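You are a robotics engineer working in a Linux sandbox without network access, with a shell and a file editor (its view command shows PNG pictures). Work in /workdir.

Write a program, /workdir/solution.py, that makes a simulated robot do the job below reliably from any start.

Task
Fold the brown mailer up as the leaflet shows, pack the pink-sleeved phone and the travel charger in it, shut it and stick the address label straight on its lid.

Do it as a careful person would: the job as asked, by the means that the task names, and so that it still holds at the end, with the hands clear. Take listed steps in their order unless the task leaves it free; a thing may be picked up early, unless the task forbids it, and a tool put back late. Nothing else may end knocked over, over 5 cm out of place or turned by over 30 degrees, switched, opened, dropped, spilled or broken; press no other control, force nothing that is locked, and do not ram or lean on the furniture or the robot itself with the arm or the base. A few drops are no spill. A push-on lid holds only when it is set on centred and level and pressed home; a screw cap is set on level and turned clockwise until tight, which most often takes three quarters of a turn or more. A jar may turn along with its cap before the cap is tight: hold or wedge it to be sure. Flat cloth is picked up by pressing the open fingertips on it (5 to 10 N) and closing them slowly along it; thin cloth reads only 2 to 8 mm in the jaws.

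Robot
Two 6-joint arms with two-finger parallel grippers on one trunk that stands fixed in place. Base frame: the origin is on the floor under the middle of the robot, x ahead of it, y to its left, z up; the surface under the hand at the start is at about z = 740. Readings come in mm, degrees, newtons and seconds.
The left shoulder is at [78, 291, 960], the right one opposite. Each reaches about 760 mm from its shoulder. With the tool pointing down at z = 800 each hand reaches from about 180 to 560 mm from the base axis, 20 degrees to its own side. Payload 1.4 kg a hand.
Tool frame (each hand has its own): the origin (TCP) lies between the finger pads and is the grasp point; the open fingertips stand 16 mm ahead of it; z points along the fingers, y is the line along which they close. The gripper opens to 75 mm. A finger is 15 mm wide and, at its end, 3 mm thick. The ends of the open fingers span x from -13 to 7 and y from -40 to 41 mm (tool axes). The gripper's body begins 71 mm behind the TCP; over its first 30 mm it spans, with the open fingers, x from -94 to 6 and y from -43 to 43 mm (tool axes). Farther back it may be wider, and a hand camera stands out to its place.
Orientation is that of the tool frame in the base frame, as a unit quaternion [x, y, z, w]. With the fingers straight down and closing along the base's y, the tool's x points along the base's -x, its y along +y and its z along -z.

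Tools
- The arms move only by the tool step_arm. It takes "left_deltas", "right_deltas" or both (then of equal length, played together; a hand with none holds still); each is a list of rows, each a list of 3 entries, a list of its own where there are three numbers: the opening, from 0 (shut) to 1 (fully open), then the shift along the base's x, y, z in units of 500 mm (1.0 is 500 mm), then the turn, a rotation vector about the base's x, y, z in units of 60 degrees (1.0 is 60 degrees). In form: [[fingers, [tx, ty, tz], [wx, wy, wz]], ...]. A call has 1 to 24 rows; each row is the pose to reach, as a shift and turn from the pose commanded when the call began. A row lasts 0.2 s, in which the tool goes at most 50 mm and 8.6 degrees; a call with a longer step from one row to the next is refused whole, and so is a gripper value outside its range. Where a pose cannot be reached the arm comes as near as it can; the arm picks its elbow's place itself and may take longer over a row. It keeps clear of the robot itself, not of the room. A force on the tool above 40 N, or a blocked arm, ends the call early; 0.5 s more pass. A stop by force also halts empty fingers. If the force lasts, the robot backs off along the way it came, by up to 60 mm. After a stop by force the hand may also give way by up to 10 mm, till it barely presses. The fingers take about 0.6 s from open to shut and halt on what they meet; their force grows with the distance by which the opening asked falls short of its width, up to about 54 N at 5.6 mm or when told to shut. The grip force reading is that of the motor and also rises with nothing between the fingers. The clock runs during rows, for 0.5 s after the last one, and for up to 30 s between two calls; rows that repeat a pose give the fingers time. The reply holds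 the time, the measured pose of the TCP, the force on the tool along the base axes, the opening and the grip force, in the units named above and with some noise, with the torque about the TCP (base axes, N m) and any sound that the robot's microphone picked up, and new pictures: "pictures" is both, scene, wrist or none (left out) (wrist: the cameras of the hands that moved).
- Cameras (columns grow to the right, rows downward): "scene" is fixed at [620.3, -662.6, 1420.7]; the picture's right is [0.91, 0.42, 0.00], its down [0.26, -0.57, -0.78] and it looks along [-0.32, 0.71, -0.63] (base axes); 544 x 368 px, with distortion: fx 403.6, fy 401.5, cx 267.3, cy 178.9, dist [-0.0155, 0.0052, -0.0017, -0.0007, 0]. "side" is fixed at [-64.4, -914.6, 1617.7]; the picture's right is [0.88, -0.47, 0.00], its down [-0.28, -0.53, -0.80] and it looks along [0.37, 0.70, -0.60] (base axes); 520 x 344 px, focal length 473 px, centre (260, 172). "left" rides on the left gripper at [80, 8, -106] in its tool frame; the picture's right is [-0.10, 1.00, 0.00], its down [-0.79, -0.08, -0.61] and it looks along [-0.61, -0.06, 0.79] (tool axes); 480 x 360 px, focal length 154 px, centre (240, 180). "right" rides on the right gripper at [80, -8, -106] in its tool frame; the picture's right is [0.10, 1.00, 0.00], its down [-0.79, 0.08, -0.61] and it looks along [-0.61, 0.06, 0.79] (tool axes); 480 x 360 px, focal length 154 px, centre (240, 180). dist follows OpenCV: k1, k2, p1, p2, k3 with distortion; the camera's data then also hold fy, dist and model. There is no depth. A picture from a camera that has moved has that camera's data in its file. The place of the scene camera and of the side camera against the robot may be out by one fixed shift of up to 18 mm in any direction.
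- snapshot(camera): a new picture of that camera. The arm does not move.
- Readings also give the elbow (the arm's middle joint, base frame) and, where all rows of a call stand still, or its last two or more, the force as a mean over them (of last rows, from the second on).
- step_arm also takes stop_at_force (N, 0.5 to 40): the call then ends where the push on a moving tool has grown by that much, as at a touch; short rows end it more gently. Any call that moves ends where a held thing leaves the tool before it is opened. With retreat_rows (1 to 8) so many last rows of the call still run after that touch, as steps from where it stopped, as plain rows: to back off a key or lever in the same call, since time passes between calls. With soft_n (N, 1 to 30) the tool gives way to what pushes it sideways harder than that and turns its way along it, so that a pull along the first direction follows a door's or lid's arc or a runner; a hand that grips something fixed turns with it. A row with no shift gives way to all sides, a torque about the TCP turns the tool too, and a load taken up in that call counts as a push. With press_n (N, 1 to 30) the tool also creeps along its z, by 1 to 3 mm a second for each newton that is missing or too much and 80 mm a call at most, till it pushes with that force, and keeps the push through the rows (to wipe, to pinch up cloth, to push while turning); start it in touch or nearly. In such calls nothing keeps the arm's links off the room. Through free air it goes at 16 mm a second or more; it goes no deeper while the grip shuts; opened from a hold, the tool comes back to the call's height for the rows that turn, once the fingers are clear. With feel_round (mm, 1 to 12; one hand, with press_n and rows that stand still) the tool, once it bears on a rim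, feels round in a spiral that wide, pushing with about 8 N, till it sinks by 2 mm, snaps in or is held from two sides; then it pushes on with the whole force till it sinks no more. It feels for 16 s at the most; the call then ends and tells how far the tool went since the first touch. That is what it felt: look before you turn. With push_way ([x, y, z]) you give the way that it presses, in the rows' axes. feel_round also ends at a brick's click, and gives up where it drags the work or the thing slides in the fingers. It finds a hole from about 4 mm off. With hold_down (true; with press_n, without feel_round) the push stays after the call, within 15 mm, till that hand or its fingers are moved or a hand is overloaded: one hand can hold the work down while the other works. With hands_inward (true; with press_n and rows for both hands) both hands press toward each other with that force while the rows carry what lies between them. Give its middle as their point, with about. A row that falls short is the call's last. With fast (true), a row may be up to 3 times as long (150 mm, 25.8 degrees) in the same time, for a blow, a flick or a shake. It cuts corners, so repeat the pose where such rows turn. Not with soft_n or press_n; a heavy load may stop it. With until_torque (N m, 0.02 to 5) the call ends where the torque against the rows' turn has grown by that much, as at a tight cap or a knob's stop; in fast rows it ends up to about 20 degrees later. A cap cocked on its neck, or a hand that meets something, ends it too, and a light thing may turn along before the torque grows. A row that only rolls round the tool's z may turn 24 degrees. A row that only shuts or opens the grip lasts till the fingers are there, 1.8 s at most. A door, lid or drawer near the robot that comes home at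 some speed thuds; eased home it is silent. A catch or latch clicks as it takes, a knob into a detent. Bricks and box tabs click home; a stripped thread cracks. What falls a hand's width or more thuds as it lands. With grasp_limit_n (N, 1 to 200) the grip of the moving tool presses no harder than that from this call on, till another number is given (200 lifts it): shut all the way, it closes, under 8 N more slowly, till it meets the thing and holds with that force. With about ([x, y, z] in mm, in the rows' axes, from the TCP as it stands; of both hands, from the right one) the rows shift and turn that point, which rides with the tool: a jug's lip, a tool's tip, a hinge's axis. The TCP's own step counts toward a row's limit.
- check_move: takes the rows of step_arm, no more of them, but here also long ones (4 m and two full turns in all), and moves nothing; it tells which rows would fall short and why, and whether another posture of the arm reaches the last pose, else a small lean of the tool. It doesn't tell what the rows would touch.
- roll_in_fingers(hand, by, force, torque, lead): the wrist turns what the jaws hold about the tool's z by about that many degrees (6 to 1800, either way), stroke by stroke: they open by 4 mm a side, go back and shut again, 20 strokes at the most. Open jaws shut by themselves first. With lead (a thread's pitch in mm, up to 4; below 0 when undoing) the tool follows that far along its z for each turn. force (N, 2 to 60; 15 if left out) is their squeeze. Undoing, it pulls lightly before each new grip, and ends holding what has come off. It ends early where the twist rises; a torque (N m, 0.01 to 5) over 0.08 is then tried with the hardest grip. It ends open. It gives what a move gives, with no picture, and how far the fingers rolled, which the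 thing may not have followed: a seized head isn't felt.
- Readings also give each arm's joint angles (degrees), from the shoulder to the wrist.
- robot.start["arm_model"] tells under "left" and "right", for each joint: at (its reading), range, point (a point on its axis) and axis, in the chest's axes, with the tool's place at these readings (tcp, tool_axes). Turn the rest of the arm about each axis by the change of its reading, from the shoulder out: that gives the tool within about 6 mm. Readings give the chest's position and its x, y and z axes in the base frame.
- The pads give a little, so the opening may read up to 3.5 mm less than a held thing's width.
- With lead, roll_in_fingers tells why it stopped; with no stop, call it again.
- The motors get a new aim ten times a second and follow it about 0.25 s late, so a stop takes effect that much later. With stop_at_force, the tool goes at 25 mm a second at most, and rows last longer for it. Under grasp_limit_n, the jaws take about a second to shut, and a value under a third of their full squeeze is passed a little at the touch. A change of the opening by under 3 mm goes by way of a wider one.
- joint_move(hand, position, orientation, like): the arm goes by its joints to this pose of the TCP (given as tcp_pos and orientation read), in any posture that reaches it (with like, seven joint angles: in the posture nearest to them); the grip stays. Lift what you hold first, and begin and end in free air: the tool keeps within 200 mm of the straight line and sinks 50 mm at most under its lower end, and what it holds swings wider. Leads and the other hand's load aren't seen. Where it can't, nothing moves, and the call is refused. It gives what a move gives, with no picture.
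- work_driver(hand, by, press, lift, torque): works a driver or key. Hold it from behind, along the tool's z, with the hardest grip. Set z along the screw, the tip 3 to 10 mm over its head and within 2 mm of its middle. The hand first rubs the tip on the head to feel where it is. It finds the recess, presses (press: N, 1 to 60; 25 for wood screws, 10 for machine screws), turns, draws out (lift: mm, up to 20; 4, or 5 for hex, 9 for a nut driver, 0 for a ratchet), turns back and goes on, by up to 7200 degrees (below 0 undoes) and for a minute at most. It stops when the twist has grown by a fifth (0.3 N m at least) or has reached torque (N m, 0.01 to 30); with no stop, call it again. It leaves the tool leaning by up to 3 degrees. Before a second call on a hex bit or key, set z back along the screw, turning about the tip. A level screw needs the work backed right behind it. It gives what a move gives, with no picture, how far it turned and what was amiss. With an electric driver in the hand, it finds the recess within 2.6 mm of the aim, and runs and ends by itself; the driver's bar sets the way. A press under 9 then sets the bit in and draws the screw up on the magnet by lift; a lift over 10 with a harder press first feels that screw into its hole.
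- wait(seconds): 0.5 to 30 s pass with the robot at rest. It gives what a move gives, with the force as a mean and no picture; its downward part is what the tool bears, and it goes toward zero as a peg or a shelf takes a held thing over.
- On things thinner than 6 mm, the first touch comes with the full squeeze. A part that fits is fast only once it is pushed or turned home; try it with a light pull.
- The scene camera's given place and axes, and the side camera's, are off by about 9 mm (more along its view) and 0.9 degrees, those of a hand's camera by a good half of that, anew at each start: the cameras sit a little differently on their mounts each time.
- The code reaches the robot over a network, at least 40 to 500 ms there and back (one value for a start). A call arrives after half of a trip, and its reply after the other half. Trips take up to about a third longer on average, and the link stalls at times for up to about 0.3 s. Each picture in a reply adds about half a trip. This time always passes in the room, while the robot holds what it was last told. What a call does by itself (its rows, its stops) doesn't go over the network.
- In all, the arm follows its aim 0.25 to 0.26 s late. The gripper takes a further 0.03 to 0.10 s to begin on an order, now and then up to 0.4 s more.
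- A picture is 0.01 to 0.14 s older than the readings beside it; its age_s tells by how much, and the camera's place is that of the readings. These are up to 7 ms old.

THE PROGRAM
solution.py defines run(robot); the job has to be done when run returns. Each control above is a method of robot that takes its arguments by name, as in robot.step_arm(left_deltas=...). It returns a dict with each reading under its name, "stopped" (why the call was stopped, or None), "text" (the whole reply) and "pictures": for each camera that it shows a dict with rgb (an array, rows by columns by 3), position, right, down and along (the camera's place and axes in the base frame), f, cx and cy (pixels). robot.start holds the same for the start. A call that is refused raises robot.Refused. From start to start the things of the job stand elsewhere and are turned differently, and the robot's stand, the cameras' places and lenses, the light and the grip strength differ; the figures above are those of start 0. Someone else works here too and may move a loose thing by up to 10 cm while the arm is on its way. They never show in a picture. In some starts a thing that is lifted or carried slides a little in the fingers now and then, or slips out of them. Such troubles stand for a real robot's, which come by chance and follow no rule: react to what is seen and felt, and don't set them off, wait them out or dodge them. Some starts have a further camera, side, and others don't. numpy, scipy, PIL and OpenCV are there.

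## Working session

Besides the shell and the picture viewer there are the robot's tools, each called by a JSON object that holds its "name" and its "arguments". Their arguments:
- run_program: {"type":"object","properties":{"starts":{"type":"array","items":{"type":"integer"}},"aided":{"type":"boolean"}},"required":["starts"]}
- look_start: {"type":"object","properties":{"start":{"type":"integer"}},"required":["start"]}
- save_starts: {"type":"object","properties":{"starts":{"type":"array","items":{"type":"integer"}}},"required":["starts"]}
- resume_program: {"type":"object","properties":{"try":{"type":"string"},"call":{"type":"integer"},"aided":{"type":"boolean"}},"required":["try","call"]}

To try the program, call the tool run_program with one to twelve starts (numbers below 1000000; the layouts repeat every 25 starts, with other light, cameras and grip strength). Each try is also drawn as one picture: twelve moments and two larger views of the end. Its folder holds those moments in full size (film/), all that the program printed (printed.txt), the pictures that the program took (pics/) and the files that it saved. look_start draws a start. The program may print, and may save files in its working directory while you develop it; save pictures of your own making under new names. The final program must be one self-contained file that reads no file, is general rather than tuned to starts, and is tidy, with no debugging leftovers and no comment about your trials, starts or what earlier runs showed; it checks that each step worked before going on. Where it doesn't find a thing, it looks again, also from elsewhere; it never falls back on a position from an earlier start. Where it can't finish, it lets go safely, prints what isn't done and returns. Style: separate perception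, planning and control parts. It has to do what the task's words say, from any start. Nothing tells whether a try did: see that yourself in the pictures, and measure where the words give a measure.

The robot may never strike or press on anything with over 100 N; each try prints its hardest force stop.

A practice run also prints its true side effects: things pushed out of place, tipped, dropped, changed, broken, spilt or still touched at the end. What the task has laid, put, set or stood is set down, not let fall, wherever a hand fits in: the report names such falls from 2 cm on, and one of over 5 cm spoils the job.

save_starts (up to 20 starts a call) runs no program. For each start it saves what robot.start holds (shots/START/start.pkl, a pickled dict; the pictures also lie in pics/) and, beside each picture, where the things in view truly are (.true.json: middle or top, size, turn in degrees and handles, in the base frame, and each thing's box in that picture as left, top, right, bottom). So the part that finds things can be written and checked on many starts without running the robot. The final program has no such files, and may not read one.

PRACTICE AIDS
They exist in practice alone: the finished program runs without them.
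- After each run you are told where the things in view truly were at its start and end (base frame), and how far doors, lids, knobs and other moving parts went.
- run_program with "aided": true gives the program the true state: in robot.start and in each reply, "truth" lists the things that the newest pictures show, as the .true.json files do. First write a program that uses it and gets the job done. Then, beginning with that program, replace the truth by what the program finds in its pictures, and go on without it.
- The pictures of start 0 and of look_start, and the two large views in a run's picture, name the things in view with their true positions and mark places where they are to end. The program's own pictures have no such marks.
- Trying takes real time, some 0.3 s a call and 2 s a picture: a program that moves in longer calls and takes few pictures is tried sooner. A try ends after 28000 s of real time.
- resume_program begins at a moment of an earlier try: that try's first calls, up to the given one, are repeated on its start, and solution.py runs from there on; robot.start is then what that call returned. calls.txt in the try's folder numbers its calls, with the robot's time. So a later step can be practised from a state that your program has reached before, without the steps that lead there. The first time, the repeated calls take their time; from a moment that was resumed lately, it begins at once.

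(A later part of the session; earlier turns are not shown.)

{"name": "run_program", "arguments": {"starts": [3,7,8,9,10,12,14,15,16,17,18,19], "aided": true}}

```text
start 3: the program ran to its end; ended at 1066 s after 460 calls; force stops 0; side effects: none; picture: runs/077_start3/film.png
truly, at the start (base frame, mm): brown mailer middle [405.0, 33.0, 741.0], turned -97.0 degrees; pink-sleeved phone middle [470.0, 474.0, 748.0], turned -42.0 degrees; brown mailer inside top [409.0, 33.0, 743.0], turned -97.0 degrees; travel charger middle [377.0, 301.0, 749.0], turned -147.0 degrees; address label middle [386.0, -332.0, 815.0], turned -116.0 degrees; label feeder middle [424.0, -351.0, 777.0], turned -116.0 degrees; brown mailer left front ear middle [336.0, 162.0, 741.0], turned to -0.0 degrees (shut 90.0, open 0.0); brown mailer left wall top middle [424.0, 192.0, 741.0], turned to 0.0 degrees (shut 90.0, open 0.0); brown mailer left outer wall middle [420.0, 160.0, 741.0], turned to -0.0 degrees (shut 90.0, open 0.0); brown mailer left inner wall middle [428.0, 224.0, 741.0], turned to 0.0 degrees (shut 90.0, open 0.0); brown mailer front wall middle [320.0, 44.0, 741.0], turned to 0.0 degrees (shut 90.0, open 0.0); brown mailer left back ear middle [503.0, 142.0, 741.0], turned to 0.0 degrees (shut 90.0, open 0.0); brown mailer right inner wall middle [382.0, -157.0, 741.0], turned to 0.0 degrees (shut 90.0, open 0.0); brown mailer back wall middle [490.0, 23.0, 741.0], turned to -0.0 degrees (shut 90.0, open 0.0); brown mailer right front ear middle [307.0, -76.0, 741.0], turned to -0.0 degrees (shut 90.0, open 0.0); brown mailer right wall top middle [386.0, -125.0, 741.0], turned to 0.0 degrees (shut 90.0, open 0.0)
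truly, at the end (base frame, mm): brown mailer middle [415.0, 16.0, 741.0], turned -88.0 degrees; pink-sleeved phone middle [408.0, 24.0, 751.0], turned -84.0 degrees; travel charger middle [412.0, 21.0, 769.0], turned 92.0 degrees; address label middle [418.0, -5.0, 799.0], turned -88.0 degrees; brown mailer left wall top middle [412.0, 111.0, 800.0], turned to 84.0 degrees (shut 90.0, open 0.0); brown mailer right wall top middle [418.0, -79.0, 800.0], turned to 81.1 degrees (shut 90.0, open 0.0); brown mailer right front ear middle [386.0, -80.0, 770.0], turned to 89.5 degrees (shut 90.0, open 0.0); brown mailer right outer wall middle [418.0, -83.0, 771.0], turned to 89.6 degrees (shut 90.0, open 0.0); brown mailer left outer wall middle [412.0, 114.0, 771.0], turned to 89.5 degrees (shut 90.0, open 0.0); brown mailer left front ear middle [380.0, 110.0, 770.0], turned to 89.5 degrees (shut 90.0, open 0.0); brown mailer right inner wall middle [418.0, -76.0, 772.0], turned to 98.1 degrees (shut 90.0, open 0.0); brown mailer left inner wall middle [413.0, 107.0, 772.0], turned to 95.2 degrees (shut 90.0, open 0.0); brown mailer left lid wing middle [413.0, 102.0, 776.0], turned to 91.6 degrees (shut 90.0, open 0.0); brown mailer left back ear middle [443.0, 112.0, 769.0], turned to 89.5 degrees (shut 90.0, open 0.0); label feeder middle [424.0, -351.0, 777.0], turned -116.0 degrees; brown mailer lid middle [415.0, 16.0, 797.0], turned to 91.1 degrees (shut 90.0, open 0.0)
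truly, parts that move: brown mailer left front ear turns from 90 (shut) to 0 (open) degrees: -0 at the start, -57.3 to 172 on the way, 89.5 at the end; brown mailer left wall top turns from 90 (shut) to 0 (open) degrees: 0 at the start, 0 to 97.9 on the way, 84 at the end; brown mailer left outer wall turns from 90 (shut) to 0 (open) degrees: -0 at the start, -0.2 to 90.4 on the way, 89.5 at the end; brown mailer left inner wall turns from 90 (shut) to 0 (open) degrees: 0 at the start, 0 to 111.4 on the way, 95.2 at the end; brown mailer front wall turns from 90 (shut) to 0 (open) degrees: 0 at the start, 0 to 154.8 on the way, 88.5 at the end; brown mailer left back ear turns from 90 (shut) to 0 (open) degrees: 0 at the start, -23.4 to 172 on the way, 89.5 at the end; brown mailer right inner wall turns from 90 (shut) to 0 (open) degrees: 0 at the start, 0 to 111.2 on the way, 98.1 at the end; brown mailer back wall turns from 90 (shut) to 0 (open) degrees: -0 at the start, -0 to 146.4 on the way, 91.3 at the end
trying again: stopped in row 3 (left hand): the held thing left the tool; the commanded pose is now the measured one
calls 460 real 1350

start 7: the program ran to its end; ended at 1293 s after 497 calls; force stops 0; side effects: none; picture: runs/077_start7/film.png
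truly, at the start (base frame, mm): brown mailer middle [478.0, 49.0, 741.0], turned 179.0 degrees; pink-sleeved phone middle [341.0, 196.0, 748.0], turned 43.0 degrees; brown mailer inside top [478.0, 45.0, 743.0], turned 179.0 degrees; travel charger middle [361.0, 309.0, 749.0], turned -6.0 degrees; address label middle [248.0, -292.0, 815.0], turned -61.0 degrees; brown mailer right lid wing middle [367.0, -120.0, 741.0], turned to 0.0 degrees (shut 90.0, open 0.0); brown mailer right back ear middle [357.0, -34.0, 741.0], turned to 0.0 degrees (shut 90.0, open 0.0); label feeder middle [286.0, -271.0, 777.0], turned -61.0 degrees; brown mailer right front ear middle [359.0, 135.0, 741.0], turned to -0.0 degrees (shut 90.0, open 0.0); brown mailer right wall top middle [318.0, 51.0, 741.0], turned to 0.0 degrees (shut 90.0, open 0.0); brown mailer lid middle [475.0, -121.0, 741.0], turned to -0.0 degrees (shut 90.0, open 0.0); brown mailer right inner wall middle [286.0, 51.0, 741.0], turned to 0.0 degrees (shut 90.0, open 0.0); brown mailer right outer wall middle [350.0, 51.0, 741.0], turned to -0.0 degrees (shut 90.0, open 0.0); brown mailer back wall middle [477.0, -37.0, 741.0], turned to -0.0 degrees (shut 90.0, open 0.0); brown mailer tuck flap middle [474.0, -201.0, 741.0], turned to -0.0 degrees (shut 90.0, open 0.0); brown mailer front wall middle [479.0, 134.0, 741.0], turned to 0.0 degrees (shut 90.0, open 0.0)
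truly, at the end (base frame, mm): brown mailer middle [414.0, 16.0, 741.0], turned -65.0 degrees; pink-sleeved phone middle [412.0, 18.0, 751.0], turned 113.0 degrees; brown mailer inside top [417.0, 18.0, 743.0], turned -65.0 degrees; travel charger middle [414.0, 16.0, 769.0], turned -67.0 degrees; address label middle [421.0, -5.0, 799.0], turned -66.0 degrees; brown mailer left wall top middle [374.0, 103.0, 800.0], turned to 80.5 degrees (shut 90.0, open 0.0); label feeder middle [286.0, -271.0, 777.0], turned -61.0 degrees; brown mailer left back ear middle [402.0, 115.0, 769.0], turned to 89.5 degrees (shut 90.0, open 0.0); brown mailer right front ear middle [424.0, -84.0, 770.0], turned to 89.5 degrees (shut 90.0, open 0.0); brown mailer left outer wall middle [372.0, 106.0, 771.0], turned to 89.6 degrees (shut 90.0, open 0.0); brown mailer right wall top middle [453.0, -70.0, 800.0], turned to 81.0 degrees (shut 90.0, open 0.0); brown mailer left inner wall middle [375.0, 99.0, 772.0], turned to 98.7 degrees (shut 90.0, open 0.0); brown mailer left lid wing middle [378.0, 95.0, 776.0], turned to 91.8 degrees (shut 90.0, open 0.0); brown mailer left front ear middle [345.0, 89.0, 770.0], turned to 89.5 degrees (shut 90.0, open 0.0); brown mailer right outer wall middle [455.0, -73.0, 771.0], turned to 89.6 degrees (shut 90.0, open 0.0); brown mailer right lid wing middle [450.0, -62.0, 776.0], turned to 93.3 degrees (shut 90.0, open 0.0)
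truly, parts that move: brown mailer right lid wing turns from 90 (shut) to 0 (open) degrees: 0 at the start, -8.8 to 172 on the way, 93.3 at the end; brown mailer right back ear turns from 90 (shut) to 0 (open) degrees: 0 at the start, -22.3 to 172 on the way, 89.5 at the end; brown mailer right front ear turns from 90 (shut) to 0 (open) degrees: -0 at the start, -56.8 to 172 on the way, 89.5 at the end; brown mailer right wall top turns from 90 (shut) to 0 (open) degrees: 0 at the start, 0 to 97.6 on the way, 81 at the end; brown mailer lid turns from 90 (shut) to 0 (open) degrees: -0 at the start, -3.2 to 92.3 on the way, 91.1 at the end; brown mailer right inner wall turns from 90 (shut) to 0 (open) degrees: 0 at the start, 0 to 111.8 on the way, 98.2 at the end; brown mailer right outer wall turns from 90 (shut) to 0 (open) degrees: -0 at the start, -3.7 to 90.5 on the way, 89.6 at the end; brown mailer back wall turns from 90 (shut) to 0 (open) degrees: -0 at the start, -0 to 146 on the way, 91.3 at the end
calls 497 real 1577

start 8: the program ran to its end; ended at 1011 s after 389 calls; force stops 0; side effects: none; picture: runs/077_start8/film.png
truly, at the start (base frame, mm): brown mailer middle [450.0, -41.0, 741.0], turned -64.0 degrees; pink-sleeved phone middle [418.0, 342.0, 748.0], turned -82.0 degrees; brown mailer inside top [454.0, -39.0, 743.0], turned -64.0 degrees; travel charger middle [527.0, 249.0, 749.0], turned -69.0 degrees; address label middle [467.0, -341.0, 815.0], turned -82.0 degrees; brown mailer left inner wall middle [365.0, 131.0, 741.0], turned to 0.0 degrees (shut 90.0, open 0.0); brown mailer front wall middle [374.0, -79.0, 741.0], turned to 0.0 degrees (shut 90.0, open 0.0); brown mailer left wall top middle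 [379.0, 102.0, 741.0], turned to 0.0 degrees (shut 90.0, open 0.0); brown mailer left outer wall middle [393.0, 73.0, 741.0], turned to -0.0 degrees (shut 90.0, open 0.0); brown mailer right front ear middle [428.0, -186.0, 741.0], turned to -0.0 degrees (shut 90.0, open 0.0); brown mailer left front ear middle [321.0, 29.0, 741.0], turned to -0.0 degrees (shut 90.0, open 0.0); brown mailer left back ear middle [472.0, 104.0, 741.0], turned to 0.0 degrees (shut 90.0, open 0.0); brown mailer right outer wall middle [507.0, -155.0, 741.0], turned to -0.0 degrees (shut 90.0, open 0.0); brown mailer left lid wing middle [554.0, 132.0, 741.0], turned to 0.0 degrees (shut 90.0, open 0.0); brown mailer right wall top middle [522.0, -184.0, 741.0], turned to 0.0 degrees (shut 90.0, open 0.0); brown mailer back wall middle [527.0, -3.0, 741.0], turned to -0.0 degrees (shut 90.0, open 0.0)
truly, at the end (base frame, mm): brown mailer middle [375.0, -108.0, 741.0], turned -71.0 degrees; pink-sleeved phone middle [393.0, 293.0, 749.0], turned 46.0 degrees; brown mailer inside top [379.0, -107.0, 743.0], turned -71.0 degrees; travel charger middle [527.0, 249.0, 749.0], turned -69.0 degrees; address label middle [467.0, -341.0, 815.0], turned -82.0 degrees; brown mailer right inner wall middle [424.0, -254.0, 785.0], turned to 61.1 degrees (shut 90.0, open 0.0); brown mailer right lid wing middle [477.0, -188.0, 854.0], turned to 0.0 degrees (shut 90.0, open 0.0); brown mailer right front ear middle [375.0, -220.0, 770.0], turned to 63.0 degrees (shut 90.0, open 0.0); brown mailer left lid wing middle [408.0, 17.0, 854.0], turned to -1.3 degrees (shut 90.0, open 0.0); brown mailer right wall top middle [426.0, -258.0, 755.0], turned to 30.0 degrees (shut 90.0, open 0.0); brown mailer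 right back ear middle [440.0, -190.0, 772.0], turned to 82.3 degrees (shut 90.0, open 0.0); brown mailer right outer wall middle [416.0, -229.0, 747.0], turned to 11.4 degrees (shut 90.0, open 0.0); label feeder middle [510.0, -335.0, 777.0], turned -82.0 degrees; brown mailer lid middle [442.0, -86.0, 854.0], turned to -1.5 degrees (shut 90.0, open 0.0); brown mailer left wall top middle [345.0, -18.0, 800.0], turned to 80.6 degrees (shut 90.0, open 0.0); brown mailer tuck flap middle [454.0, -82.0, 933.0], turned to -1.3 degrees (shut 90.0, open 0.0)
truly, parts that move: brown mailer left inner wall turns from 90 (shut) to 0 (open) degrees: 0 at the start, 0 to 111.9 on the way, 98.6 at the end; brown mailer front wall turns from 90 (shut) to 0 (open) degrees: 0 at the start, 0 to 153.6 on the way, 87.3 at the end; brown mailer left wall top turns from 90 (shut) to 0 (open) degrees: 0 at the start, 0 to 98.1 on the way, 80.6 at the end; brown mailer left outer wall turns from 90 (shut) to 0 (open) degrees: -0 at the start, -0.2 to 90.5 on the way, 89.6 at the end; brown mailer right front ear turns from 90 (shut) to 0 (open) degrees: -0 at the start, -52.9 to 172 on the way, 63 at the end; brown mailer left front ear turns from 90 (shut) to 0 (open) degrees: -0 at the start, -52.9 to 172 on the way, 89.5 at the end; brown mailer left back ear turns from 90 (shut) to 0 (open) degrees: 0 at the start, -24.3 to 172 on the way, 89.6 at the end; brown mailer right outer wall turns from 90 (shut) to 0 (open) degrees: -0 at the start, -4.7 to 90.5 on the way, 11.4 at the end
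trying again: a hand fell short of its goal
could not fold the side walls: the mailer is nowhere to be seen
could not fold the side walls: a hand fell short of its goal
Traceback run:2367 experiment:2375 steps:2355 AssertionError()
calls 389 real 1265

start 9: the program ran to its end; ended at 1085 s after 471 calls; force stops 0; side effects: none; picture: runs/077_start9/film.png
truly, at the start (base frame, mm): brown mailer middle [350.0, 92.0, 741.0], turned -68.0 degrees; pink-sleeved phone middle [472.0, 357.0, 748.0], turned 17.0 degrees; brown mailer inside top [354.0, 94.0, 743.0], turned -68.0 degrees; travel charger middle [337.0, 366.0, 749.0], turned 69.0 degrees; address label middle [356.0, -334.0, 815.0], turned -77.0 degrees; brown mailer right front ear middle [317.0, -50.0, 741.0], turned to -0.0 degrees (shut 90.0, open 0.0); brown mailer front wall middle [271.0, 60.0, 741.0], turned to 0.0 degrees (shut 90.0, open 0.0); brown mailer right outer wall middle [398.0, -26.0, 741.0], turned to -0.0 degrees (shut 90.0, open 0.0); brown mailer right wall top middle [410.0, -56.0, 741.0], turned to 0.0 degrees (shut 90.0, open 0.0); brown mailer right inner wall middle [422.0, -85.0, 741.0], turned to 0.0 degrees (shut 90.0, open 0.0); brown mailer right back ear middle [473.0, 13.0, 741.0], turned to 0.0 degrees (shut 90.0, open 0.0); brown mailer left front ear middle [227.0, 171.0, 741.0], turned to -0.0 degrees (shut 90.0, open 0.0); brown mailer back wall middle [429.0, 125.0, 741.0], turned to -0.0 degrees (shut 90.0, open 0.0); brown mailer left outer wall middle [302.0, 210.0, 741.0], turned to -0.0 degrees (shut 90.0, open 0.0); label feeder middle [398.0, -325.0, 777.0], turned -77.0 degrees; brown mailer left inner wall middle [277.0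, 270.0, 741.0], turned to 0.0 degrees (shut 90.0, open 0.0)
truly, at the end (base frame, mm): brown mailer middle [403.0, 19.0, 741.0], turned -90.0 degrees; pink-sleeved phone middle [401.0, 24.0, 751.0], turned -90.0 degrees; brown mailer inside top [407.0, 19.0, 743.0], turned -90.0 degrees; travel charger middle [404.0, 20.0, 769.0], turned -88.0 degrees; address label middle [402.0, -2.0, 799.0], turned -90.0 degrees; brown mailer right wall top middle [404.0, -77.0, 800.0], turned to 83.4 degrees (shut 90.0, open 0.0); brown mailer left wall top middle [403.0, 114.0, 800.0], turned to 80.6 degrees (shut 90.0, open 0.0); brown mailer right front ear middle [372.0, -77.0, 770.0], turned to 89.5 degrees (shut 90.0, open 0.0); brown mailer right outer wall middle [404.0, -80.0, 771.0], turned to 89.6 degrees (shut 90.0, open 0.0); brown mailer left front ear middle [370.0, 114.0, 770.0], turned to 89.5 degrees (shut 90.0, open 0.0); brown mailer left outer wall middle [403.0, 117.0, 771.0], turned to 89.6 degrees (shut 90.0, open 0.0); brown mailer right inner wall middle [404.0, -73.0, 772.0], turned to 95.9 degrees (shut 90.0, open 0.0); brown mailer right lid wing middle [404.0, -68.0, 776.0], turned to 91.0 degrees (shut 90.0, open 0.0); brown mailer left inner wall middle [403.0, 110.0, 772.0], turned to 98.6 degrees (shut 90.0, open 0.0); brown mailer left lid wing middle [403.0, 106.0, 776.0], turned to 90.2 degrees (shut 90.0, open 0.0); label feeder middle [398.0, -325.0, 777.0], turned -77.0 degrees
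truly, parts that move: brown mailer right front ear turns from 90 (shut) to 0 (open) degrees: -0 at the start, -67 to 172 on the way, 89.5 at the end; brown mailer front wall turns from 90 (shut) to 0 (open) degrees: 0 at the start, 0 to 158.1 on the way, 89 at the end; brown mailer right outer wall turns from 90 (shut) to 0 (open) degrees: -0 at the start, -4.5 to 90.4 on the way, 89.6 at the end; brown mailer right wall top turns from 90 (shut) to 0 (open) degrees: 0 at the start, 0 to 95.9 on the way, 83.4 at the end; brown mailer right inner wall turns from 90 (shut) to 0 (open) degrees: 0 at the start, 0 to 111.2 on the way, 95.9 at the end; brown mailer right back ear turns from 90 (shut) to 0 (open) degrees: 0 at the start, -22.6 to 172 on the way, 89.5 at the end; brown mailer left front ear turns from 90 (shut) to 0 (open) degrees: -0 at the start, -67 to 172 on the way, 89.5 at the end; brown mailer back wall turns from 90 (shut) to 0 (open) degrees: -0 at the start, -0 to 146 on the way, 91.3 at the end
trying again: the finger left its way round the crease
calls 471 real 1379

start 10: the program ran to its end; ended at 1120 s after 490 calls; force stops 0; side effects: none; picture: runs/077_start10/film.png
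truly, at the start (base frame, mm): brown mailer middle [480.0, -20.0, 741.0], turned -150.0 degrees; pink-sleeved phone middle [393.0, 413.0, 748.0], turned -150.0 degrees; brown mailer inside top [482.0, -23.0, 743.0], turned -150.0 degrees; travel charger middle [509.0, 222.0, 749.0], turned -32.0 degrees; address label middle [356.0, -456.0, 815.0], turned -62.0 degrees; brown mailer right inner wall middle [315.0, -117.0, 741.0], turned to 0.0 degrees (shut 90.0, open 0.0); brown mailer right wall top middle [343.0, -101.0, 741.0], turned to 0.0 degrees (shut 90.0, open 0.0); brown mailer right front ear middle [334.0, -8.0, 741.0], turned to -0.0 degrees (shut 90.0, open 0.0); brown mailer right outer wall middle [370.0, -84.0, 741.0], turned to -0.0 degrees (shut 90.0, open 0.0); brown mailer front wall middle [437.0, 54.0, 741.0], turned to 0.0 degrees (shut 90.0, open 0.0); brown mailer right back ear middle [420.0, -153.0, 741.0], turned to 0.0 degrees (shut 90.0, open 0.0); brown mailer left front ear middle [541.0, 113.0, 741.0], turned to -0.0 degrees (shut 90.0, open 0.0); brown mailer right lid wing middle [473.0, -222.0, 741.0], turned to 0.0 degrees (shut 90.0, open 0.0); brown mailer back wall middle [524.0, -94.0, 741.0], turned to -0.0 degrees (shut 90.0, open 0.0); brown mailer lid middle [566.0, -166.0, 741.0], turned to -0.0 degrees (shut 90.0, open 0.0); brown mailer left outer wall middle [590.0, 45.0, 741.0], turned to -0.0 degrees (shut 90.0, open 0.0)
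truly, at the end (base frame, mm): brown mailer middle [342.0, 205.0, 805.0], turned -82.0 degrees; pink-sleeved phone middle [393.0, 413.0, 748.0], turned -150.0 degrees; brown mailer inside top [345.0, 205.0, 802.0], turned -82.0 degrees; travel charger middle [423.0, 319.0, 749.0], turned 61.0 degrees; address label middle [356.0, -456.0, 815.0], turned -62.0 degrees; brown mailer front wall middle [354.0, 202.0, 870.0], turned to 84.2 degrees (shut 90.0, open 0.0); brown mailer right front ear middle [376.0, 102.0, 841.0], turned to 70.6 degrees (shut 90.0, open 0.0); brown mailer left front ear middle [349.0, 301.0, 853.0], turned to 83.8 degrees (shut 90.0, open 0.0); brown mailer left inner wall middle [395.0, 330.0, 833.0], turned to 72.6 degrees (shut 90.0, open 0.0); brown mailer lid middle [469.0, 225.0, 758.0], turned to -1.2 degrees (shut 90.0, open 0.0); brown mailer right outer wall middle [363.0, 79.0, 797.0], turned to 6.1 degrees (shut 90.0, open 0.0); brown mailer right back ear middle [397.0, 110.0, 769.0], turned to 70.5 degrees (shut 90.0, open 0.0); brown mailer right lid wing middle [484.0, 119.0, 750.0], turned to -1.1 degrees (shut 90.0, open 0.0); brown mailer tuck flap middle [548.0, 236.0, 761.0], turned to -1.4 degrees (shut 90.0, open 0.0); brown mailer right wall top middle [370.0, 48.0, 796.0], turned to 0.9 degrees (shut 90.0, open 0.0); brown mailer left wall top middle [370.0, 345.0, 828.0], turned to 9.4 degrees (shut 90.0, open 0.0)
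truly, parts that move: brown mailer right inner wall turns from 90 (shut) to 0 (open) degrees: 0 at the start, 0 to 8.3 on the way, 1.1 at the end; brown mailer right wall top turns from 90 (shut) to 0 (open) degrees: 0 at the start, 0 to 7.4 on the way, 0.9 at the end; brown mailer right front ear turns from 90 (shut) to 0 (open) degrees: -0 at the start, -44.1 to 172 on the way, 70.6 at the end; brown mailer right outer wall turns from 90 (shut) to 0 (open) degrees: -0 at the start, -6.1 to 17.5 on the way, 6.1 at the end; brown mailer front wall turns from 90 (shut) to 0 (open) degrees: 0 at the start, -0.1 to 151 on the way, 84.2 at the end; brown mailer right back ear turns from 90 (shut) to 0 (open) degrees: 0 at the start, -22.4 to 172 on the way, 70.5 at the end; brown mailer left front ear turns from 90 (shut) to 0 (open) degrees: -0 at the start, -43.8 to 172 on the way, 83.8 at the end; brown mailer right lid wing turns from 90 (shut) to 0 (open) degrees: 0 at the start, -8 to 15.8 on the way, -1.1 at the end
trying again: the side wall does not stand between the fingers
could not fold the side walls: the mailer is nowhere to be seen
could not fold the side walls: the mailer is nowhere to be seen
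Traceback run:2367 experiment:2375 steps:2355 AssertionError()
calls 490 real 1412

start 12: the program ran to its end; ended at 1404 s after 581 calls; force stops 0; side effects: none; picture: runs/077_start12/film.png
truly, at the start (base frame, mm): brown mailer middle [508.0, -56.0, 741.0], turned 87.0 degrees; pink-sleeved phone middle [363.0, 241.0, 748.0], turned 168.0 degrees; brown mailer inside top [504.0, -56.0, 743.0], turned 87.0 degrees; travel charger middle [424.0, 139.0, 749.0], turned 139.0 degrees; address label middle [352.0, -476.0, 815.0], turned -102.0 degrees; brown mailer left lid wing middle [333.0, -156.0, 741.0], turned to 0.0 degrees (shut 90.0, open 0.0); brown mailer left back ear middle [419.0, -172.0, 741.0], turned to 0.0 degrees (shut 90.0, open 0.0); brown mailer lid middle [339.0, -48.0, 741.0], turned to -0.0 degrees (shut 90.0, open 0.0); brown mailer right lid wing middle [343.0, 60.0, 741.0], turned to 0.0 degrees (shut 90.0, open 0.0); brown mailer back wall middle [423.0, -52.0, 741.0], turned to -0.0 degrees (shut 90.0, open 0.0); brown mailer left outer wall middle [502.0, -183.0, 741.0], turned to -0.0 degrees (shut 90.0, open 0.0); brown mailer left wall top middle [501.0, -216.0, 741.0], turned to 0.0 degrees (shut 90.0, open 0.0); brown mailer left inner wall middle [499.0, -247.0, 741.0], turned to 0.0 degrees (shut 90.0, open 0.0); brown mailer tuck flap middle [259.0, -44.0, 741.0], turned to -0.0 degrees (shut 90.0, open 0.0); brown mailer right back ear middle [430.0, 68.0, 741.0], turned to 0.0 degrees (shut 90.0, open 0.0); brown mailer right wall top middle [516.0, 104.0, 741.0], turned to 0.0 degrees (shut 90.0, open 0.0)
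truly, at the end (base frame, mm): brown mailer middle [414.0, 15.0, 741.0], turned -89.0 degrees; pink-sleeved phone middle [411.0, 18.0, 751.0], turned 90.0 degrees; brown mailer inside top [418.0, 15.0, 743.0], turned -89.0 degrees; travel charger middle [410.0, 24.0, 769.0], turned 91.0 degrees; address label middle [408.0, -9.0, 799.0], turned -90.0 degrees; brown mailer right wall top middle [415.0, -81.0, 800.0], turned to 83.4 degrees (shut 90.0, open 0.0); brown mailer left wall top middle [413.0, 110.0, 800.0], turned to 81.0 degrees (shut 90.0, open 0.0); brown mailer right front ear middle [383.0, -81.0, 770.0], turned to 89.5 degrees (shut 90.0, open 0.0); brown mailer right outer wall middle [415.0, -84.0, 771.0], turned to 89.5 degrees (shut 90.0, open 0.0); brown mailer left front ear middle [380.0, 109.0, 770.0], turned to 89.5 degrees (shut 90.0, open 0.0); brown mailer left outer wall middle [413.0, 113.0, 771.0], turned to 89.6 degrees (shut 90.0, open 0.0); brown mailer right inner wall middle [415.0, -77.0, 772.0], turned to 95.8 degrees (shut 90.0, open 0.0); brown mailer right lid wing middle [415.0, -72.0, 776.0], turned to 92.1 degrees (shut 90.0, open 0.0); brown mailer left inner wall middle [413.0, 106.0, 772.0], turned to 98.2 degrees (shut 90.0, open 0.0); brown mailer left lid wing middle [413.0, 101.0, 776.0], turned to 91.6 degrees (shut 90.0, open 0.0); brown mailer right back ear middle [446.0, -80.0, 769.0], turned to 89.5 degrees (shut 90.0, open 0.0)
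truly, parts that move: brown mailer left lid wing turns from 90 (shut) to 0 (open) degrees: 0 at the start, -0.1 to 172 on the way, 91.6 at the end; brown mailer left back ear turns from 90 (shut) to 0 (open) degrees: 0 at the start, -23.4 to 172 on the way, 89.5 at the end; brown mailer lid turns from 90 (shut) to 0 (open) degrees: -0 at the start, -3.2 to 94 on the way, 91.1 at the end; brown mailer right lid wing turns from 90 (shut) to 0 (open) degrees: 0 at the start, -8.4 to 172 on the way, 92.1 at the end; brown mailer back wall turns from 90 (shut) to 0 (open) degrees: -0 at the start, -0 to 140.3 on the way, 91.3 at the end; brown mailer left outer wall turns from 90 (shut) to 0 (open) degrees: -0 at the start, -0.2 to 90.5 on the way, 89.6 at the end; brown mailer left wall top turns from 90 (shut) to 0 (open) degrees: 0 at the start, 0 to 98.1 on the way, 81 at the end; brown mailer left inner wall turns from 90 (shut) to 0 (open) degrees: 0 at the start, 0 to 112.1 on the way, 98.2 at the end
trying again: stopped in row 4 (left hand): the held thing left the tool; the commanded pose is now the measured one
calls 581 real 1670

start 14: the program ran to its end; ended at 1023 s after 441 calls; force stops 0; side effects: none; picture: runs/077_start14/film.png
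truly, at the start (base frame, mm): brown mailer middle [420.0, -90.0, 741.0], turned -86.0 degrees; pink-sleeved phone middle [322.0, 374.0, 748.0], turned -86.0 degrees; brown mailer inside top [424.0, -90.0, 743.0], turned -86.0 degrees; travel charger middle [453.0, 190.0, 749.0], turned -63.0 degrees; address label middle [322.0, -439.0, 815.0], turned -91.0 degrees; brown mailer right front ear middle [344.0, -215.0, 741.0], turned to -0.0 degrees (shut 90.0, open 0.0); brown mailer right outer wall middle [428.0, -218.0, 741.0], turned to -0.0 degrees (shut 90.0, open 0.0); brown mailer front wall middle [335.0, -96.0, 741.0], turned to 0.0 degrees (shut 90.0, open 0.0); brown mailer left front ear middle [329.0, 24.0, 741.0], turned to -0.0 degrees (shut 90.0, open 0.0); brown mailer left inner wall middle [408.0, 101.0, 741.0], turned to 0.0 degrees (shut 90.0, open 0.0); brown mailer right wall top middle [430.0, -250.0, 741.0], turned to 0.0 degrees (shut 90.0, open 0.0); brown mailer left wall top middle [410.0, 69.0, 741.0], turned to 0.0 degrees (shut 90.0, open 0.0); brown mailer right inner wall middle [432.0, -282.0, 741.0], turned to 0.0 degrees (shut 90.0, open 0.0); brown mailer left outer wall middle [412.0, 37.0, 741.0], turned to -0.0 degrees (shut 90.0, open 0.0); brown mailer right back ear middle [512.0, -205.0, 741.0], turned to 0.0 degrees (shut 90.0, open 0.0); brown mailer back wall middle [506.0, -85.0, 741.0], turned to -0.0 degrees (shut 90.0, open 0.0)
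truly, at the end (base frame, mm): brown mailer middle [402.0, 23.0, 741.0], turned -88.0 degrees; pink-sleeved phone middle [400.0, 27.0, 751.0], turned -87.0 degrees; brown mailer inside top [406.0, 23.0, 743.0], turned -88.0 degrees; travel charger middle [400.0, 25.0, 769.0], turned -87.0 degrees; address label middle [405.0, 1.0, 799.0], turned -88.0 degrees; brown mailer left wall top middle [398.0, 118.0, 800.0], turned to 80.5 degrees (shut 90.0, open 0.0); brown mailer right wall top middle [406.0, -72.0, 800.0], turned to 80.8 degrees (shut 90.0, open 0.0); brown mailer left front ear middle [366.0, 117.0, 770.0], turned to 89.5 degrees (shut 90.0, open 0.0); brown mailer left outer wall middle [398.0, 122.0, 771.0], turned to 89.6 degrees (shut 90.0, open 0.0); brown mailer right front ear middle [374.0, -73.0, 770.0], turned to 89.5 degrees (shut 90.0, open 0.0); brown mailer left inner wall middle [398.0, 114.0, 772.0], turned to 98.7 degrees (shut 90.0, open 0.0); brown mailer left lid wing middle [399.0, 110.0, 776.0], turned to 90.1 degrees (shut 90.0, open 0.0); brown mailer right outer wall middle [406.0, -75.0, 771.0], turned to 89.6 degrees (shut 90.0, open 0.0); brown mailer right inner wall middle [406.0, -68.0, 772.0], turned to 98.4 degrees (shut 90.0, open 0.0); brown mailer right lid wing middle [406.0, -64.0, 776.0], turned to 90.7 degrees (shut 90.0, open 0.0); brown mailer left back ear middle [429.0, 119.0, 769.0], turned to 89.5 degrees (shut 90.0, open 0.0)
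truly, parts that move: brown mailer right front ear turns from 90 (shut) to 0 (open) degrees: -0 at the start, -61 to 172 on the way, 89.5 at the end; brown mailer right outer wall turns from 90 (shut) to 0 (open) degrees: -0 at the start, -5.5 to 90.4 on the way, 89.6 at the end; brown mailer front wall turns from 90 (shut) to 0 (open) degrees: 0 at the start, 0 to 155.9 on the way, 88.1 at the end; brown mailer left front ear turns from 90 (shut) to 0 (open) degrees: -0 at the start, -61 to 172 on the way, 89.5 at the end; brown mailer left inner wall turns from 90 (shut) to 0 (open) degrees: 0 at the start, 0 to 111.2 on the way, 98.7 at the end; brown mailer right wall top turns from 90 (shut) to 0 (open) degrees: 0 at the start, 0 to 95.4 on the way, 80.8 at the end; brown mailer left wall top turns from 90 (shut) to 0 (open) degrees: 0 at the start, 0 to 97.8 on the way, 80.5 at the end; brown mailer right inner wall turns from 90 (shut) to 0 (open) degrees: 0 at the start, 0 to 111.2 on the way, 98.4 at the end
calls 441 real 1317

start 15: the program ran to its end; ended at 1209 s after 477 calls; force stops 0; side effects: none; picture: runs/077_start15/film.png
truly, at the start (base frame, mm): brown mailer middle [425.0, 5.0, 741.0], turned -84.0 degrees; pink-sleeved phone middle [405.0, 371.0, 748.0], turned -124.0 degrees; brown mailer inside top [429.0, 6.0, 743.0], turned -84.0 degrees; travel charger middle [519.0, 326.0, 749.0], turned -158.0 degrees; address label middle [362.0, -275.0, 815.0], turned -114.0 degrees; brown mailer front wall middle [340.0, -4.0, 741.0], turned to 0.0 degrees (shut 90.0, open 0.0); brown mailer right front ear middle [355.0, -123.0, 741.0], turned to -0.0 degrees (shut 90.0, open 0.0); brown mailer left inner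 wall middle [403.0, 196.0, 741.0], turned to 0.0 degrees (shut 90.0, open 0.0); brown mailer left wall top middle [407.0, 164.0, 741.0], turned to 0.0 degrees (shut 90.0, open 0.0); brown mailer left front ear middle [328.0, 115.0, 741.0], turned to -0.0 degrees (shut 90.0, open 0.0); brown mailer left outer wall middle [410.0, 132.0, 741.0], turned to -0.0 degrees (shut 90.0, open 0.0); brown mailer right outer wall middle [439.0, -121.0, 741.0], turned to -0.0 degrees (shut 90.0, open 0.0); brown mailer right wall top middle [443.0, -153.0, 741.0], turned to 0.0 degrees (shut 90.0, open 0.0); brown mailer right inner wall middle [446.0, -185.0, 741.0], turned to 0.0 degrees (shut 90.0, open 0.0); brown mailer left back ear middle [495.0, 134.0, 741.0], turned to 0.0 degrees (shut 90.0, open 0.0); label feeder middle [401.0, -293.0, 777.0], turned -114.0 degrees
truly, at the end (base frame, mm): brown mailer middle [412.0, 18.0, 741.0], turned -87.0 degrees; pink-sleeved phone middle [410.0, 21.0, 751.0], turned 92.0 degrees; brown mailer inside top [416.0, 18.0, 743.0], turned -87.0 degrees; travel charger middle [415.0, 16.0, 769.0], turned 92.0 degrees; address label middle [415.0, 0.0, 799.0], turned -88.0 degrees; brown mailer left wall top middle [408.0, 113.0, 800.0], turned to 80.5 degrees (shut 90.0, open 0.0); brown mailer right wall top middle [416.0, -77.0, 800.0], turned to 80.6 degrees (shut 90.0, open 0.0); label feeder middle [401.0, -293.0, 777.0], turned -114.0 degrees; brown mailer right front ear middle [384.0, -79.0, 770.0], turned to 89.5 degrees (shut 90.0, open 0.0); brown mailer left outer wall middle [408.0, 116.0, 771.0], turned to 89.6 degrees (shut 90.0, open 0.0); brown mailer left front ear middle [376.0, 111.0, 770.0], turned to 89.5 degrees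 (shut 90.0, open 0.0); brown mailer right outer wall middle [416.0, -81.0, 771.0], turned to 89.6 degrees (shut 90.0, open 0.0); brown mailer left inner wall middle [408.0, 109.0, 772.0], turned to 98.7 degrees (shut 90.0, open 0.0); brown mailer left lid wing middle [408.0, 104.0, 776.0], turned to 91.9 degrees (shut 90.0, open 0.0); brown mailer right inner wall middle [416.0, -74.0, 772.0], turned to 98.6 degrees (shut 90.0, open 0.0); brown mailer right lid wing middle [416.0, -68.0, 776.0], turned to 92.3 degrees (shut 90.0, open 0.0)
truly, parts that move: brown mailer front wall turns from 90 (shut) to 0 (open) degrees: 0 at the start, 0 to 155.2 on the way, 88.6 at the end; brown mailer right front ear turns from 90 (shut) to 0 (open) degrees: -0 at the start, -58.4 to 172 on the way, 89.5 at the end; brown mailer left inner wall turns from 90 (shut) to 0 (open) degrees: 0 at the start, 0 to 110.9 on the way, 98.7 at the end; brown mailer left wall top turns from 90 (shut) to 0 (open) degrees: 0 at the start, 0 to 97.7 on the way, 80.5 at the end; brown mailer left front ear turns from 90 (shut) to 0 (open) degrees: -0 at the start, -58.4 to 172 on the way, 89.5 at the end; brown mailer left outer wall turns from 90 (shut) to 0 (open) degrees: -0 at the start, -0.2 to 90.5 on the way, 89.6 at the end; brown mailer right outer wall turns from 90 (shut) to 0 (open) degrees: -0 at the start, -3.6 to 90.5 on the way, 89.6 at the end; brown mailer right wall top turns from 90 (shut) to 0 (open) degrees: 0 at the start, 0 to 98.3 on the way, 80.6 at the end
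calls 477 real 1488

start 16: the program ran to its end; ended at 1230 s after 507 calls; force stops 1, the hardest at 40 N; side effects: none; picture: runs/077_start16/film.png
truly, at the start (base frame, mm): brown mailer middle [521.0, 8.0, 741.0], turned 134.0 degrees; pink-sleeved phone middle [376.0, 262.0, 748.0], turned 159.0 degrees; brown mailer inside top [518.0, 5.0, 743.0], turned 134.0 degrees; travel charger middle [549.0, 286.0, 749.0], turned -119.0 degrees; address label middle [341.0, -324.0, 815.0], turned -98.0 degrees; brown mailer right lid wing middle [323.0, -33.0, 741.0], turned to 0.0 degrees (shut 90.0, open 0.0); brown mailer tuck flap middle [342.0, -166.0, 741.0], turned to -0.0 degrees (shut 90.0, open 0.0); brown mailer right inner wall middle [387.0, 145.0, 741.0], turned to 0.0 degrees (shut 90.0, open 0.0); brown mailer lid middle [399.0, -110.0, 741.0], turned to -0.0 degrees (shut 90.0, open 0.0); brown mailer right wall top middle [409.0, 123.0, 741.0], turned to 0.0 degrees (shut 90.0, open 0.0); brown mailer right back ear middle [377.0, 35.0, 741.0], turned to 0.0 degrees (shut 90.0, open 0.0); brown mailer right outer wall middle [431.0, 99.0, 741.0], turned to -0.0 degrees (shut 90.0, open 0.0); brown mailer back wall middle [459.0, -52.0, 741.0], turned to -0.0 degrees (shut 90.0, open 0.0); brown mailer left lid wing middle [475.0, -188.0, 741.0], turned to 0.0 degrees (shut 90.0, open 0.0); brown mailer right front ear middle [497.0, 153.0, 741.0], turned to -0.0 degrees (shut 90.0, open 0.0); label feeder middle [384.0, -330.0, 777.0], turned -98.0 degrees
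truly, at the end (base frame, mm): brown mailer middle [396.0, 21.0, 741.0], turned -88.0 degrees; pink-sleeved phone middle [393.0, 23.0, 751.0], turned 92.0 degrees; brown mailer inside top [400.0, 21.0, 743.0], turned -88.0 degrees; address label middle [389.0, 6.0, 799.0], turned -88.0 degrees; brown mailer left wall top middle [392.0, 116.0, 800.0], turned to 80.8 degrees (shut 90.0, open 0.0); brown mailer right wall top middle [399.0, -74.0, 800.0], turned to 80.9 degrees (shut 90.0, open 0.0); brown mailer left outer wall middle [392.0, 120.0, 771.0], turned to 89.6 degrees (shut 90.0, open 0.0); brown mailer left front ear middle [360.0, 115.0, 770.0], turned to 89.5 degrees (shut 90.0, open 0.0); brown mailer right front ear middle [367.0, -75.0, 770.0], turned to 89.5 degrees (shut 90.0, open 0.0); brown mailer left inner wall middle [392.0, 112.0, 772.0], turned to 98.4 degrees (shut 90.0, open 0.0); brown mailer left lid wing middle [393.0, 108.0, 776.0], turned to 91.4 degrees (shut 90.0, open 0.0); brown mailer right outer wall middle [399.0, -77.0, 771.0], turned to 89.6 degrees (shut 90.0, open 0.0); brown mailer right inner wall middle [399.0, -70.0, 772.0], turned to 98.3 degrees (shut 90.0, open 0.0); brown mailer right lid wing middle [399.0, -65.0, 776.0], turned to 91.5 degrees (shut 90.0, open 0.0); brown mailer left back ear middle [423.0, 117.0, 769.0], turned to 89.5 degrees (shut 90.0, open 0.0); label feeder middle [384.0, -330.0, 777.0], turned -98.0 degrees
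truly, parts that move: brown mailer right lid wing turns from 90 (shut) to 0 (open) degrees: 0 at the start, -20.7 to 172 on the way, 91.5 at the end; brown mailer tuck flap turns from 90 (shut) to 0 (open) degrees: -0 at the start, -1.4 to 109.4 on the way, 88.5 at the end; brown mailer right inner wall turns from 90 (shut) to 0 (open) degrees: 0 at the start, 0 to 111.5 on the way, 98.3 at the end; brown mailer lid turns from 90 (shut) to 0 (open) degrees: -0 at the start, -3.5 to 91.1 on the way, 91.1 at the end; brown mailer right wall top turns from 90 (shut) to 0 (open) degrees: 0 at the start, 0 to 98.4 on the way, 80.9 at the end; brown mailer right back ear turns from 90 (shut) to 0 (open) degrees: 0 at the start, -23.2 to 172 on the way, 89.5 at the end; brown mailer right outer wall turns from 90 (shut) to 0 (open) degrees: -0 at the start, -3.3 to 90.4 on the way, 89.6 at the end; brown mailer back wall turns from 90 (shut) to 0 (open) degrees: -0 at the start, -0 to 146.6 on the way, 91.3 at the end
trying again: stopped in row 10 (right hand): the force on the tool passed its limit at 40 N (the readings are from after the stop); the commanded pose is now the measured one
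calls 507 real 1505

start 17: the program ran to its end; ended at 1042 s after 434 calls; force stops 0; side effects: none; picture: runs/077_start17/film.png
truly, at the start (base frame, mm): brown mailer middle [378.0, 92.0, 741.0], turned -89.0 degrees; pink-sleeved phone middle [335.0, 391.0, 748.0], turned 88.0 degrees; brown mailer inside top [382.0, 92.0, 743.0], turned -89.0 degrees; travel charger middle [476.0, 354.0, 749.0], turned 65.0 degrees; address label middle [330.0, -287.0, 815.0], turned -82.0 degrees; brown mailer right front ear middle [296.0, -29.0, 741.0], turned to -0.0 degrees (shut 90.0, open 0.0); brown mailer right wall top middle [381.0, -68.0, 741.0], turned to 0.0 degrees (shut 90.0, open 0.0); brown mailer right outer wall middle [380.0, -35.0, 741.0], turned to -0.0 degrees (shut 90.0, open 0.0); brown mailer right inner wall middle [381.0, -100.0, 741.0], turned to 0.0 degrees (shut 90.0, open 0.0); brown mailer front wall middle [293.0, 91.0, 741.0], turned to -0.0 degrees (shut 90.0, open 0.0); brown mailer left front ear middle [292.0, 210.0, 741.0], turned to -0.0 degrees (shut 90.0, open 0.0); brown mailer left inner wall middle [375.0, 284.0, 741.0], turned to 0.0 degrees (shut 90.0, open 0.0); brown mailer right back ear middle [464.0, -26.0, 741.0], turned to 0.0 degrees (shut 90.0, open 0.0); brown mailer left wall top middle [375.0, 252.0, 741.0], turned to 0.0 degrees (shut 90.0, open 0.0); brown mailer left outer wall middle [376.0, 220.0, 741.0], turned to -0.0 degrees (shut 90.0, open 0.0); label feeder middle [372.0, -280.0, 777.0], turned -82.0 degrees
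truly, at the end (base frame, mm): brown mailer middle [341.0, -63.0, 741.0], turned -70.0 degrees; pink-sleeved phone middle [377.0, 434.0, 749.0], turned -134.0 degrees; brown mailer inside top [345.0, -62.0, 743.0], turned -70.0 degrees; travel charger middle [476.0, 354.0, 749.0], turned 65.0 degrees; address label middle [330.0, -287.0, 815.0], turned -82.0 degrees; brown mailer tuck flap middle [419.0, -35.0, 933.0], turned to -1.4 degrees (shut 90.0, open 0.0); brown mailer lid middle [408.0, -39.0, 854.0], turned to -1.3 degrees (shut 90.0, open 0.0); brown mailer right lid wing middle [444.0, -141.0, 854.0], turned to -0.2 degrees (shut 90.0, open 0.0); brown mailer right inner wall middle [385.0, -186.0, 806.0], turned to 69.1 degrees (shut 90.0, open 0.0); brown mailer front wall middle [287.0, -82.0, 770.0], turned to 88.6 degrees (shut 90.0, open 0.0); brown mailer back wall middle [397.0, -43.0, 770.0], turned to 83.3 degrees (shut 90.0, open 0.0); brown mailer right back ear middle [407.0, -143.0, 772.0], turned to 83.5 degrees (shut 90.0, open 0.0); brown mailer right front ear middle [343.0, -166.0, 770.0], turned to 83.9 degrees (shut 90.0, open 0.0); brown mailer left wall top middle [309.0, 26.0, 800.0], turned to 81.7 degrees (shut 90.0, open 0.0); brown mailer left lid wing middle [371.0, 63.0, 854.0], turned to 0.4 degrees (shut 90.0, open 0.0); brown mailer right wall top middle [390.0, -200.0, 781.0], turned to 19.3 degrees (shut 90.0, open 0.0)
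truly, parts that move: brown mailer right front ear turns from 90 (shut) to 0 (open) degrees: -0 at the start, -49 to 172 on the way, 83.9 at the end; brown mailer right wall top turns from 90 (shut) to 0 (open) degrees: 0 at the start, 0 to 96.2 on the way, 19.3 at the end; brown mailer right outer wall turns from 90 (shut) to 0 (open) degrees: -0 at the start, -4.8 to 90.4 on the way, 38.6 at the end; brown mailer right inner wall turns from 90 (shut) to 0 (open) degrees: 0 at the start, 0 to 116.5 on the way, 69.1 at the end; brown mailer front wall turns from 90 (shut) to 0 (open) degrees: -0 at the start, -0 to 152.9 on the way, 88.6 at the end; brown mailer left front ear turns from 90 (shut) to 0 (open) degrees: -0 at the start, -48.7 to 172 on the way, 89.5 at the end; brown mailer left inner wall turns from 90 (shut) to 0 (open) degrees: 0 at the start, 0 to 111 on the way, 97.5 at the end; brown mailer right back ear turns from 90 (shut) to 0 (open) degrees: 0 at the start, -23.9 to 172 on the way, 83.5 at the end
trying again: the side wall does not stand between the fingers
could not fold the side walls: the mailer is nowhere to be seen
could not fold the side walls: the left hand cannot reach [964. 378. 836.]
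Traceback run:2367 experiment:2375 steps:2355 AssertionError()
calls 434 real 1409

start 18: the program ran to its end; ended at 1067 s after 461 calls; force stops 0; side effects: none; picture: runs/077_start18/film.png
truly, at the start (base frame, mm): brown mailer middle [475.0, -107.0, 741.0], turned -48.0 degrees; pink-sleeved phone middle [353.0, 182.0, 748.0], turned 115.0 degrees; brown mailer inside top [478.0, -104.0, 743.0], turned -48.0 degrees; travel charger middle [462.0, 147.0, 749.0], turned 81.0 degrees; address label middle [402.0, -392.0, 815.0], turned -121.0 degrees; brown mailer front wall middle [411.0, -163.0, 741.0], turned to 0.0 degrees (shut 90.0, open 0.0); brown mailer left front ear middle [332.0, -73.0, 741.0], turned to -0.0 degrees (shut 90.0, open 0.0); brown mailer left inner wall middle [347.0, 36.0, 741.0], turned to 0.0 degrees (shut 90.0, open 0.0); brown mailer left wall top middle [368.0, 13.0, 741.0], turned to 0.0 degrees (shut 90.0, open 0.0); brown mailer left outer wall middle [390.0, -12.0, 741.0], turned to -0.0 degrees (shut 90.0, open 0.0); brown mailer right front ear middle [492.0, -252.0, 741.0], turned to -0.0 degrees (shut 90.0, open 0.0); brown mailer right outer wall middle [560.0, -202.0, 741.0], turned to -0.0 degrees (shut 90.0, open 0.0); brown mailer left back ear middle [458.0, 39.0, 741.0], turned to 0.0 degrees (shut 90.0, open 0.0); brown mailer back wall middle [539.0, -50.0, 741.0], turned to -0.0 degrees (shut 90.0, open 0.0); label feeder middle [439.0, -414.0, 777.0], turned -121.0 degrees; brown mailer right wall top middle [581.0, -226.0, 741.0], turned to 0.0 degrees (shut 90.0, open 0.0)
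truly, at the end (base frame, mm): brown mailer middle [393.0, 26.0, 741.0], turned -88.0 degrees; pink-sleeved phone middle [391.0, 28.0, 751.0], turned 92.0 degrees; brown mailer inside top [397.0, 26.0, 743.0], turned -88.0 degrees; travel charger middle [391.0, 28.0, 769.0], turned 92.0 degrees; address label middle [400.0, 6.0, 799.0], turned -88.0 degrees; brown mailer left wall top middle [390.0, 121.0, 800.0], turned to 80.8 degrees (shut 90.0, open 0.0); brown mailer right wall top middle [397.0, -69.0, 800.0], turned to 82.8 degrees (shut 90.0, open 0.0); brown mailer left outer wall middle [390.0, 124.0, 771.0], turned to 89.6 degrees (shut 90.0, open 0.0); brown mailer left front ear middle [358.0, 120.0, 770.0], turned to 89.5 degrees (shut 90.0, open 0.0); brown mailer right front ear middle [365.0, -70.0, 770.0], turned to 89.5 degrees (shut 90.0, open 0.0); brown mailer left inner wall middle [390.0, 117.0, 772.0], turned to 98.4 degrees (shut 90.0, open 0.0); brown mailer left lid wing middle [390.0, 113.0, 776.0], turned to 90.0 degrees (shut 90.0, open 0.0); brown mailer right outer wall middle [397.0, -73.0, 771.0], turned to 89.6 degrees (shut 90.0, open 0.0); brown mailer right inner wall middle [397.0, -65.0, 772.0], turned to 96.4 degrees (shut 90.0, open 0.0); brown mailer right lid wing middle [397.0, -60.0, 776.0], turned to 92.1 degrees (shut 90.0, open 0.0); brown mailer left back ear middle [421.0, 122.0, 769.0], turned to 89.5 degrees (shut 90.0, open 0.0)
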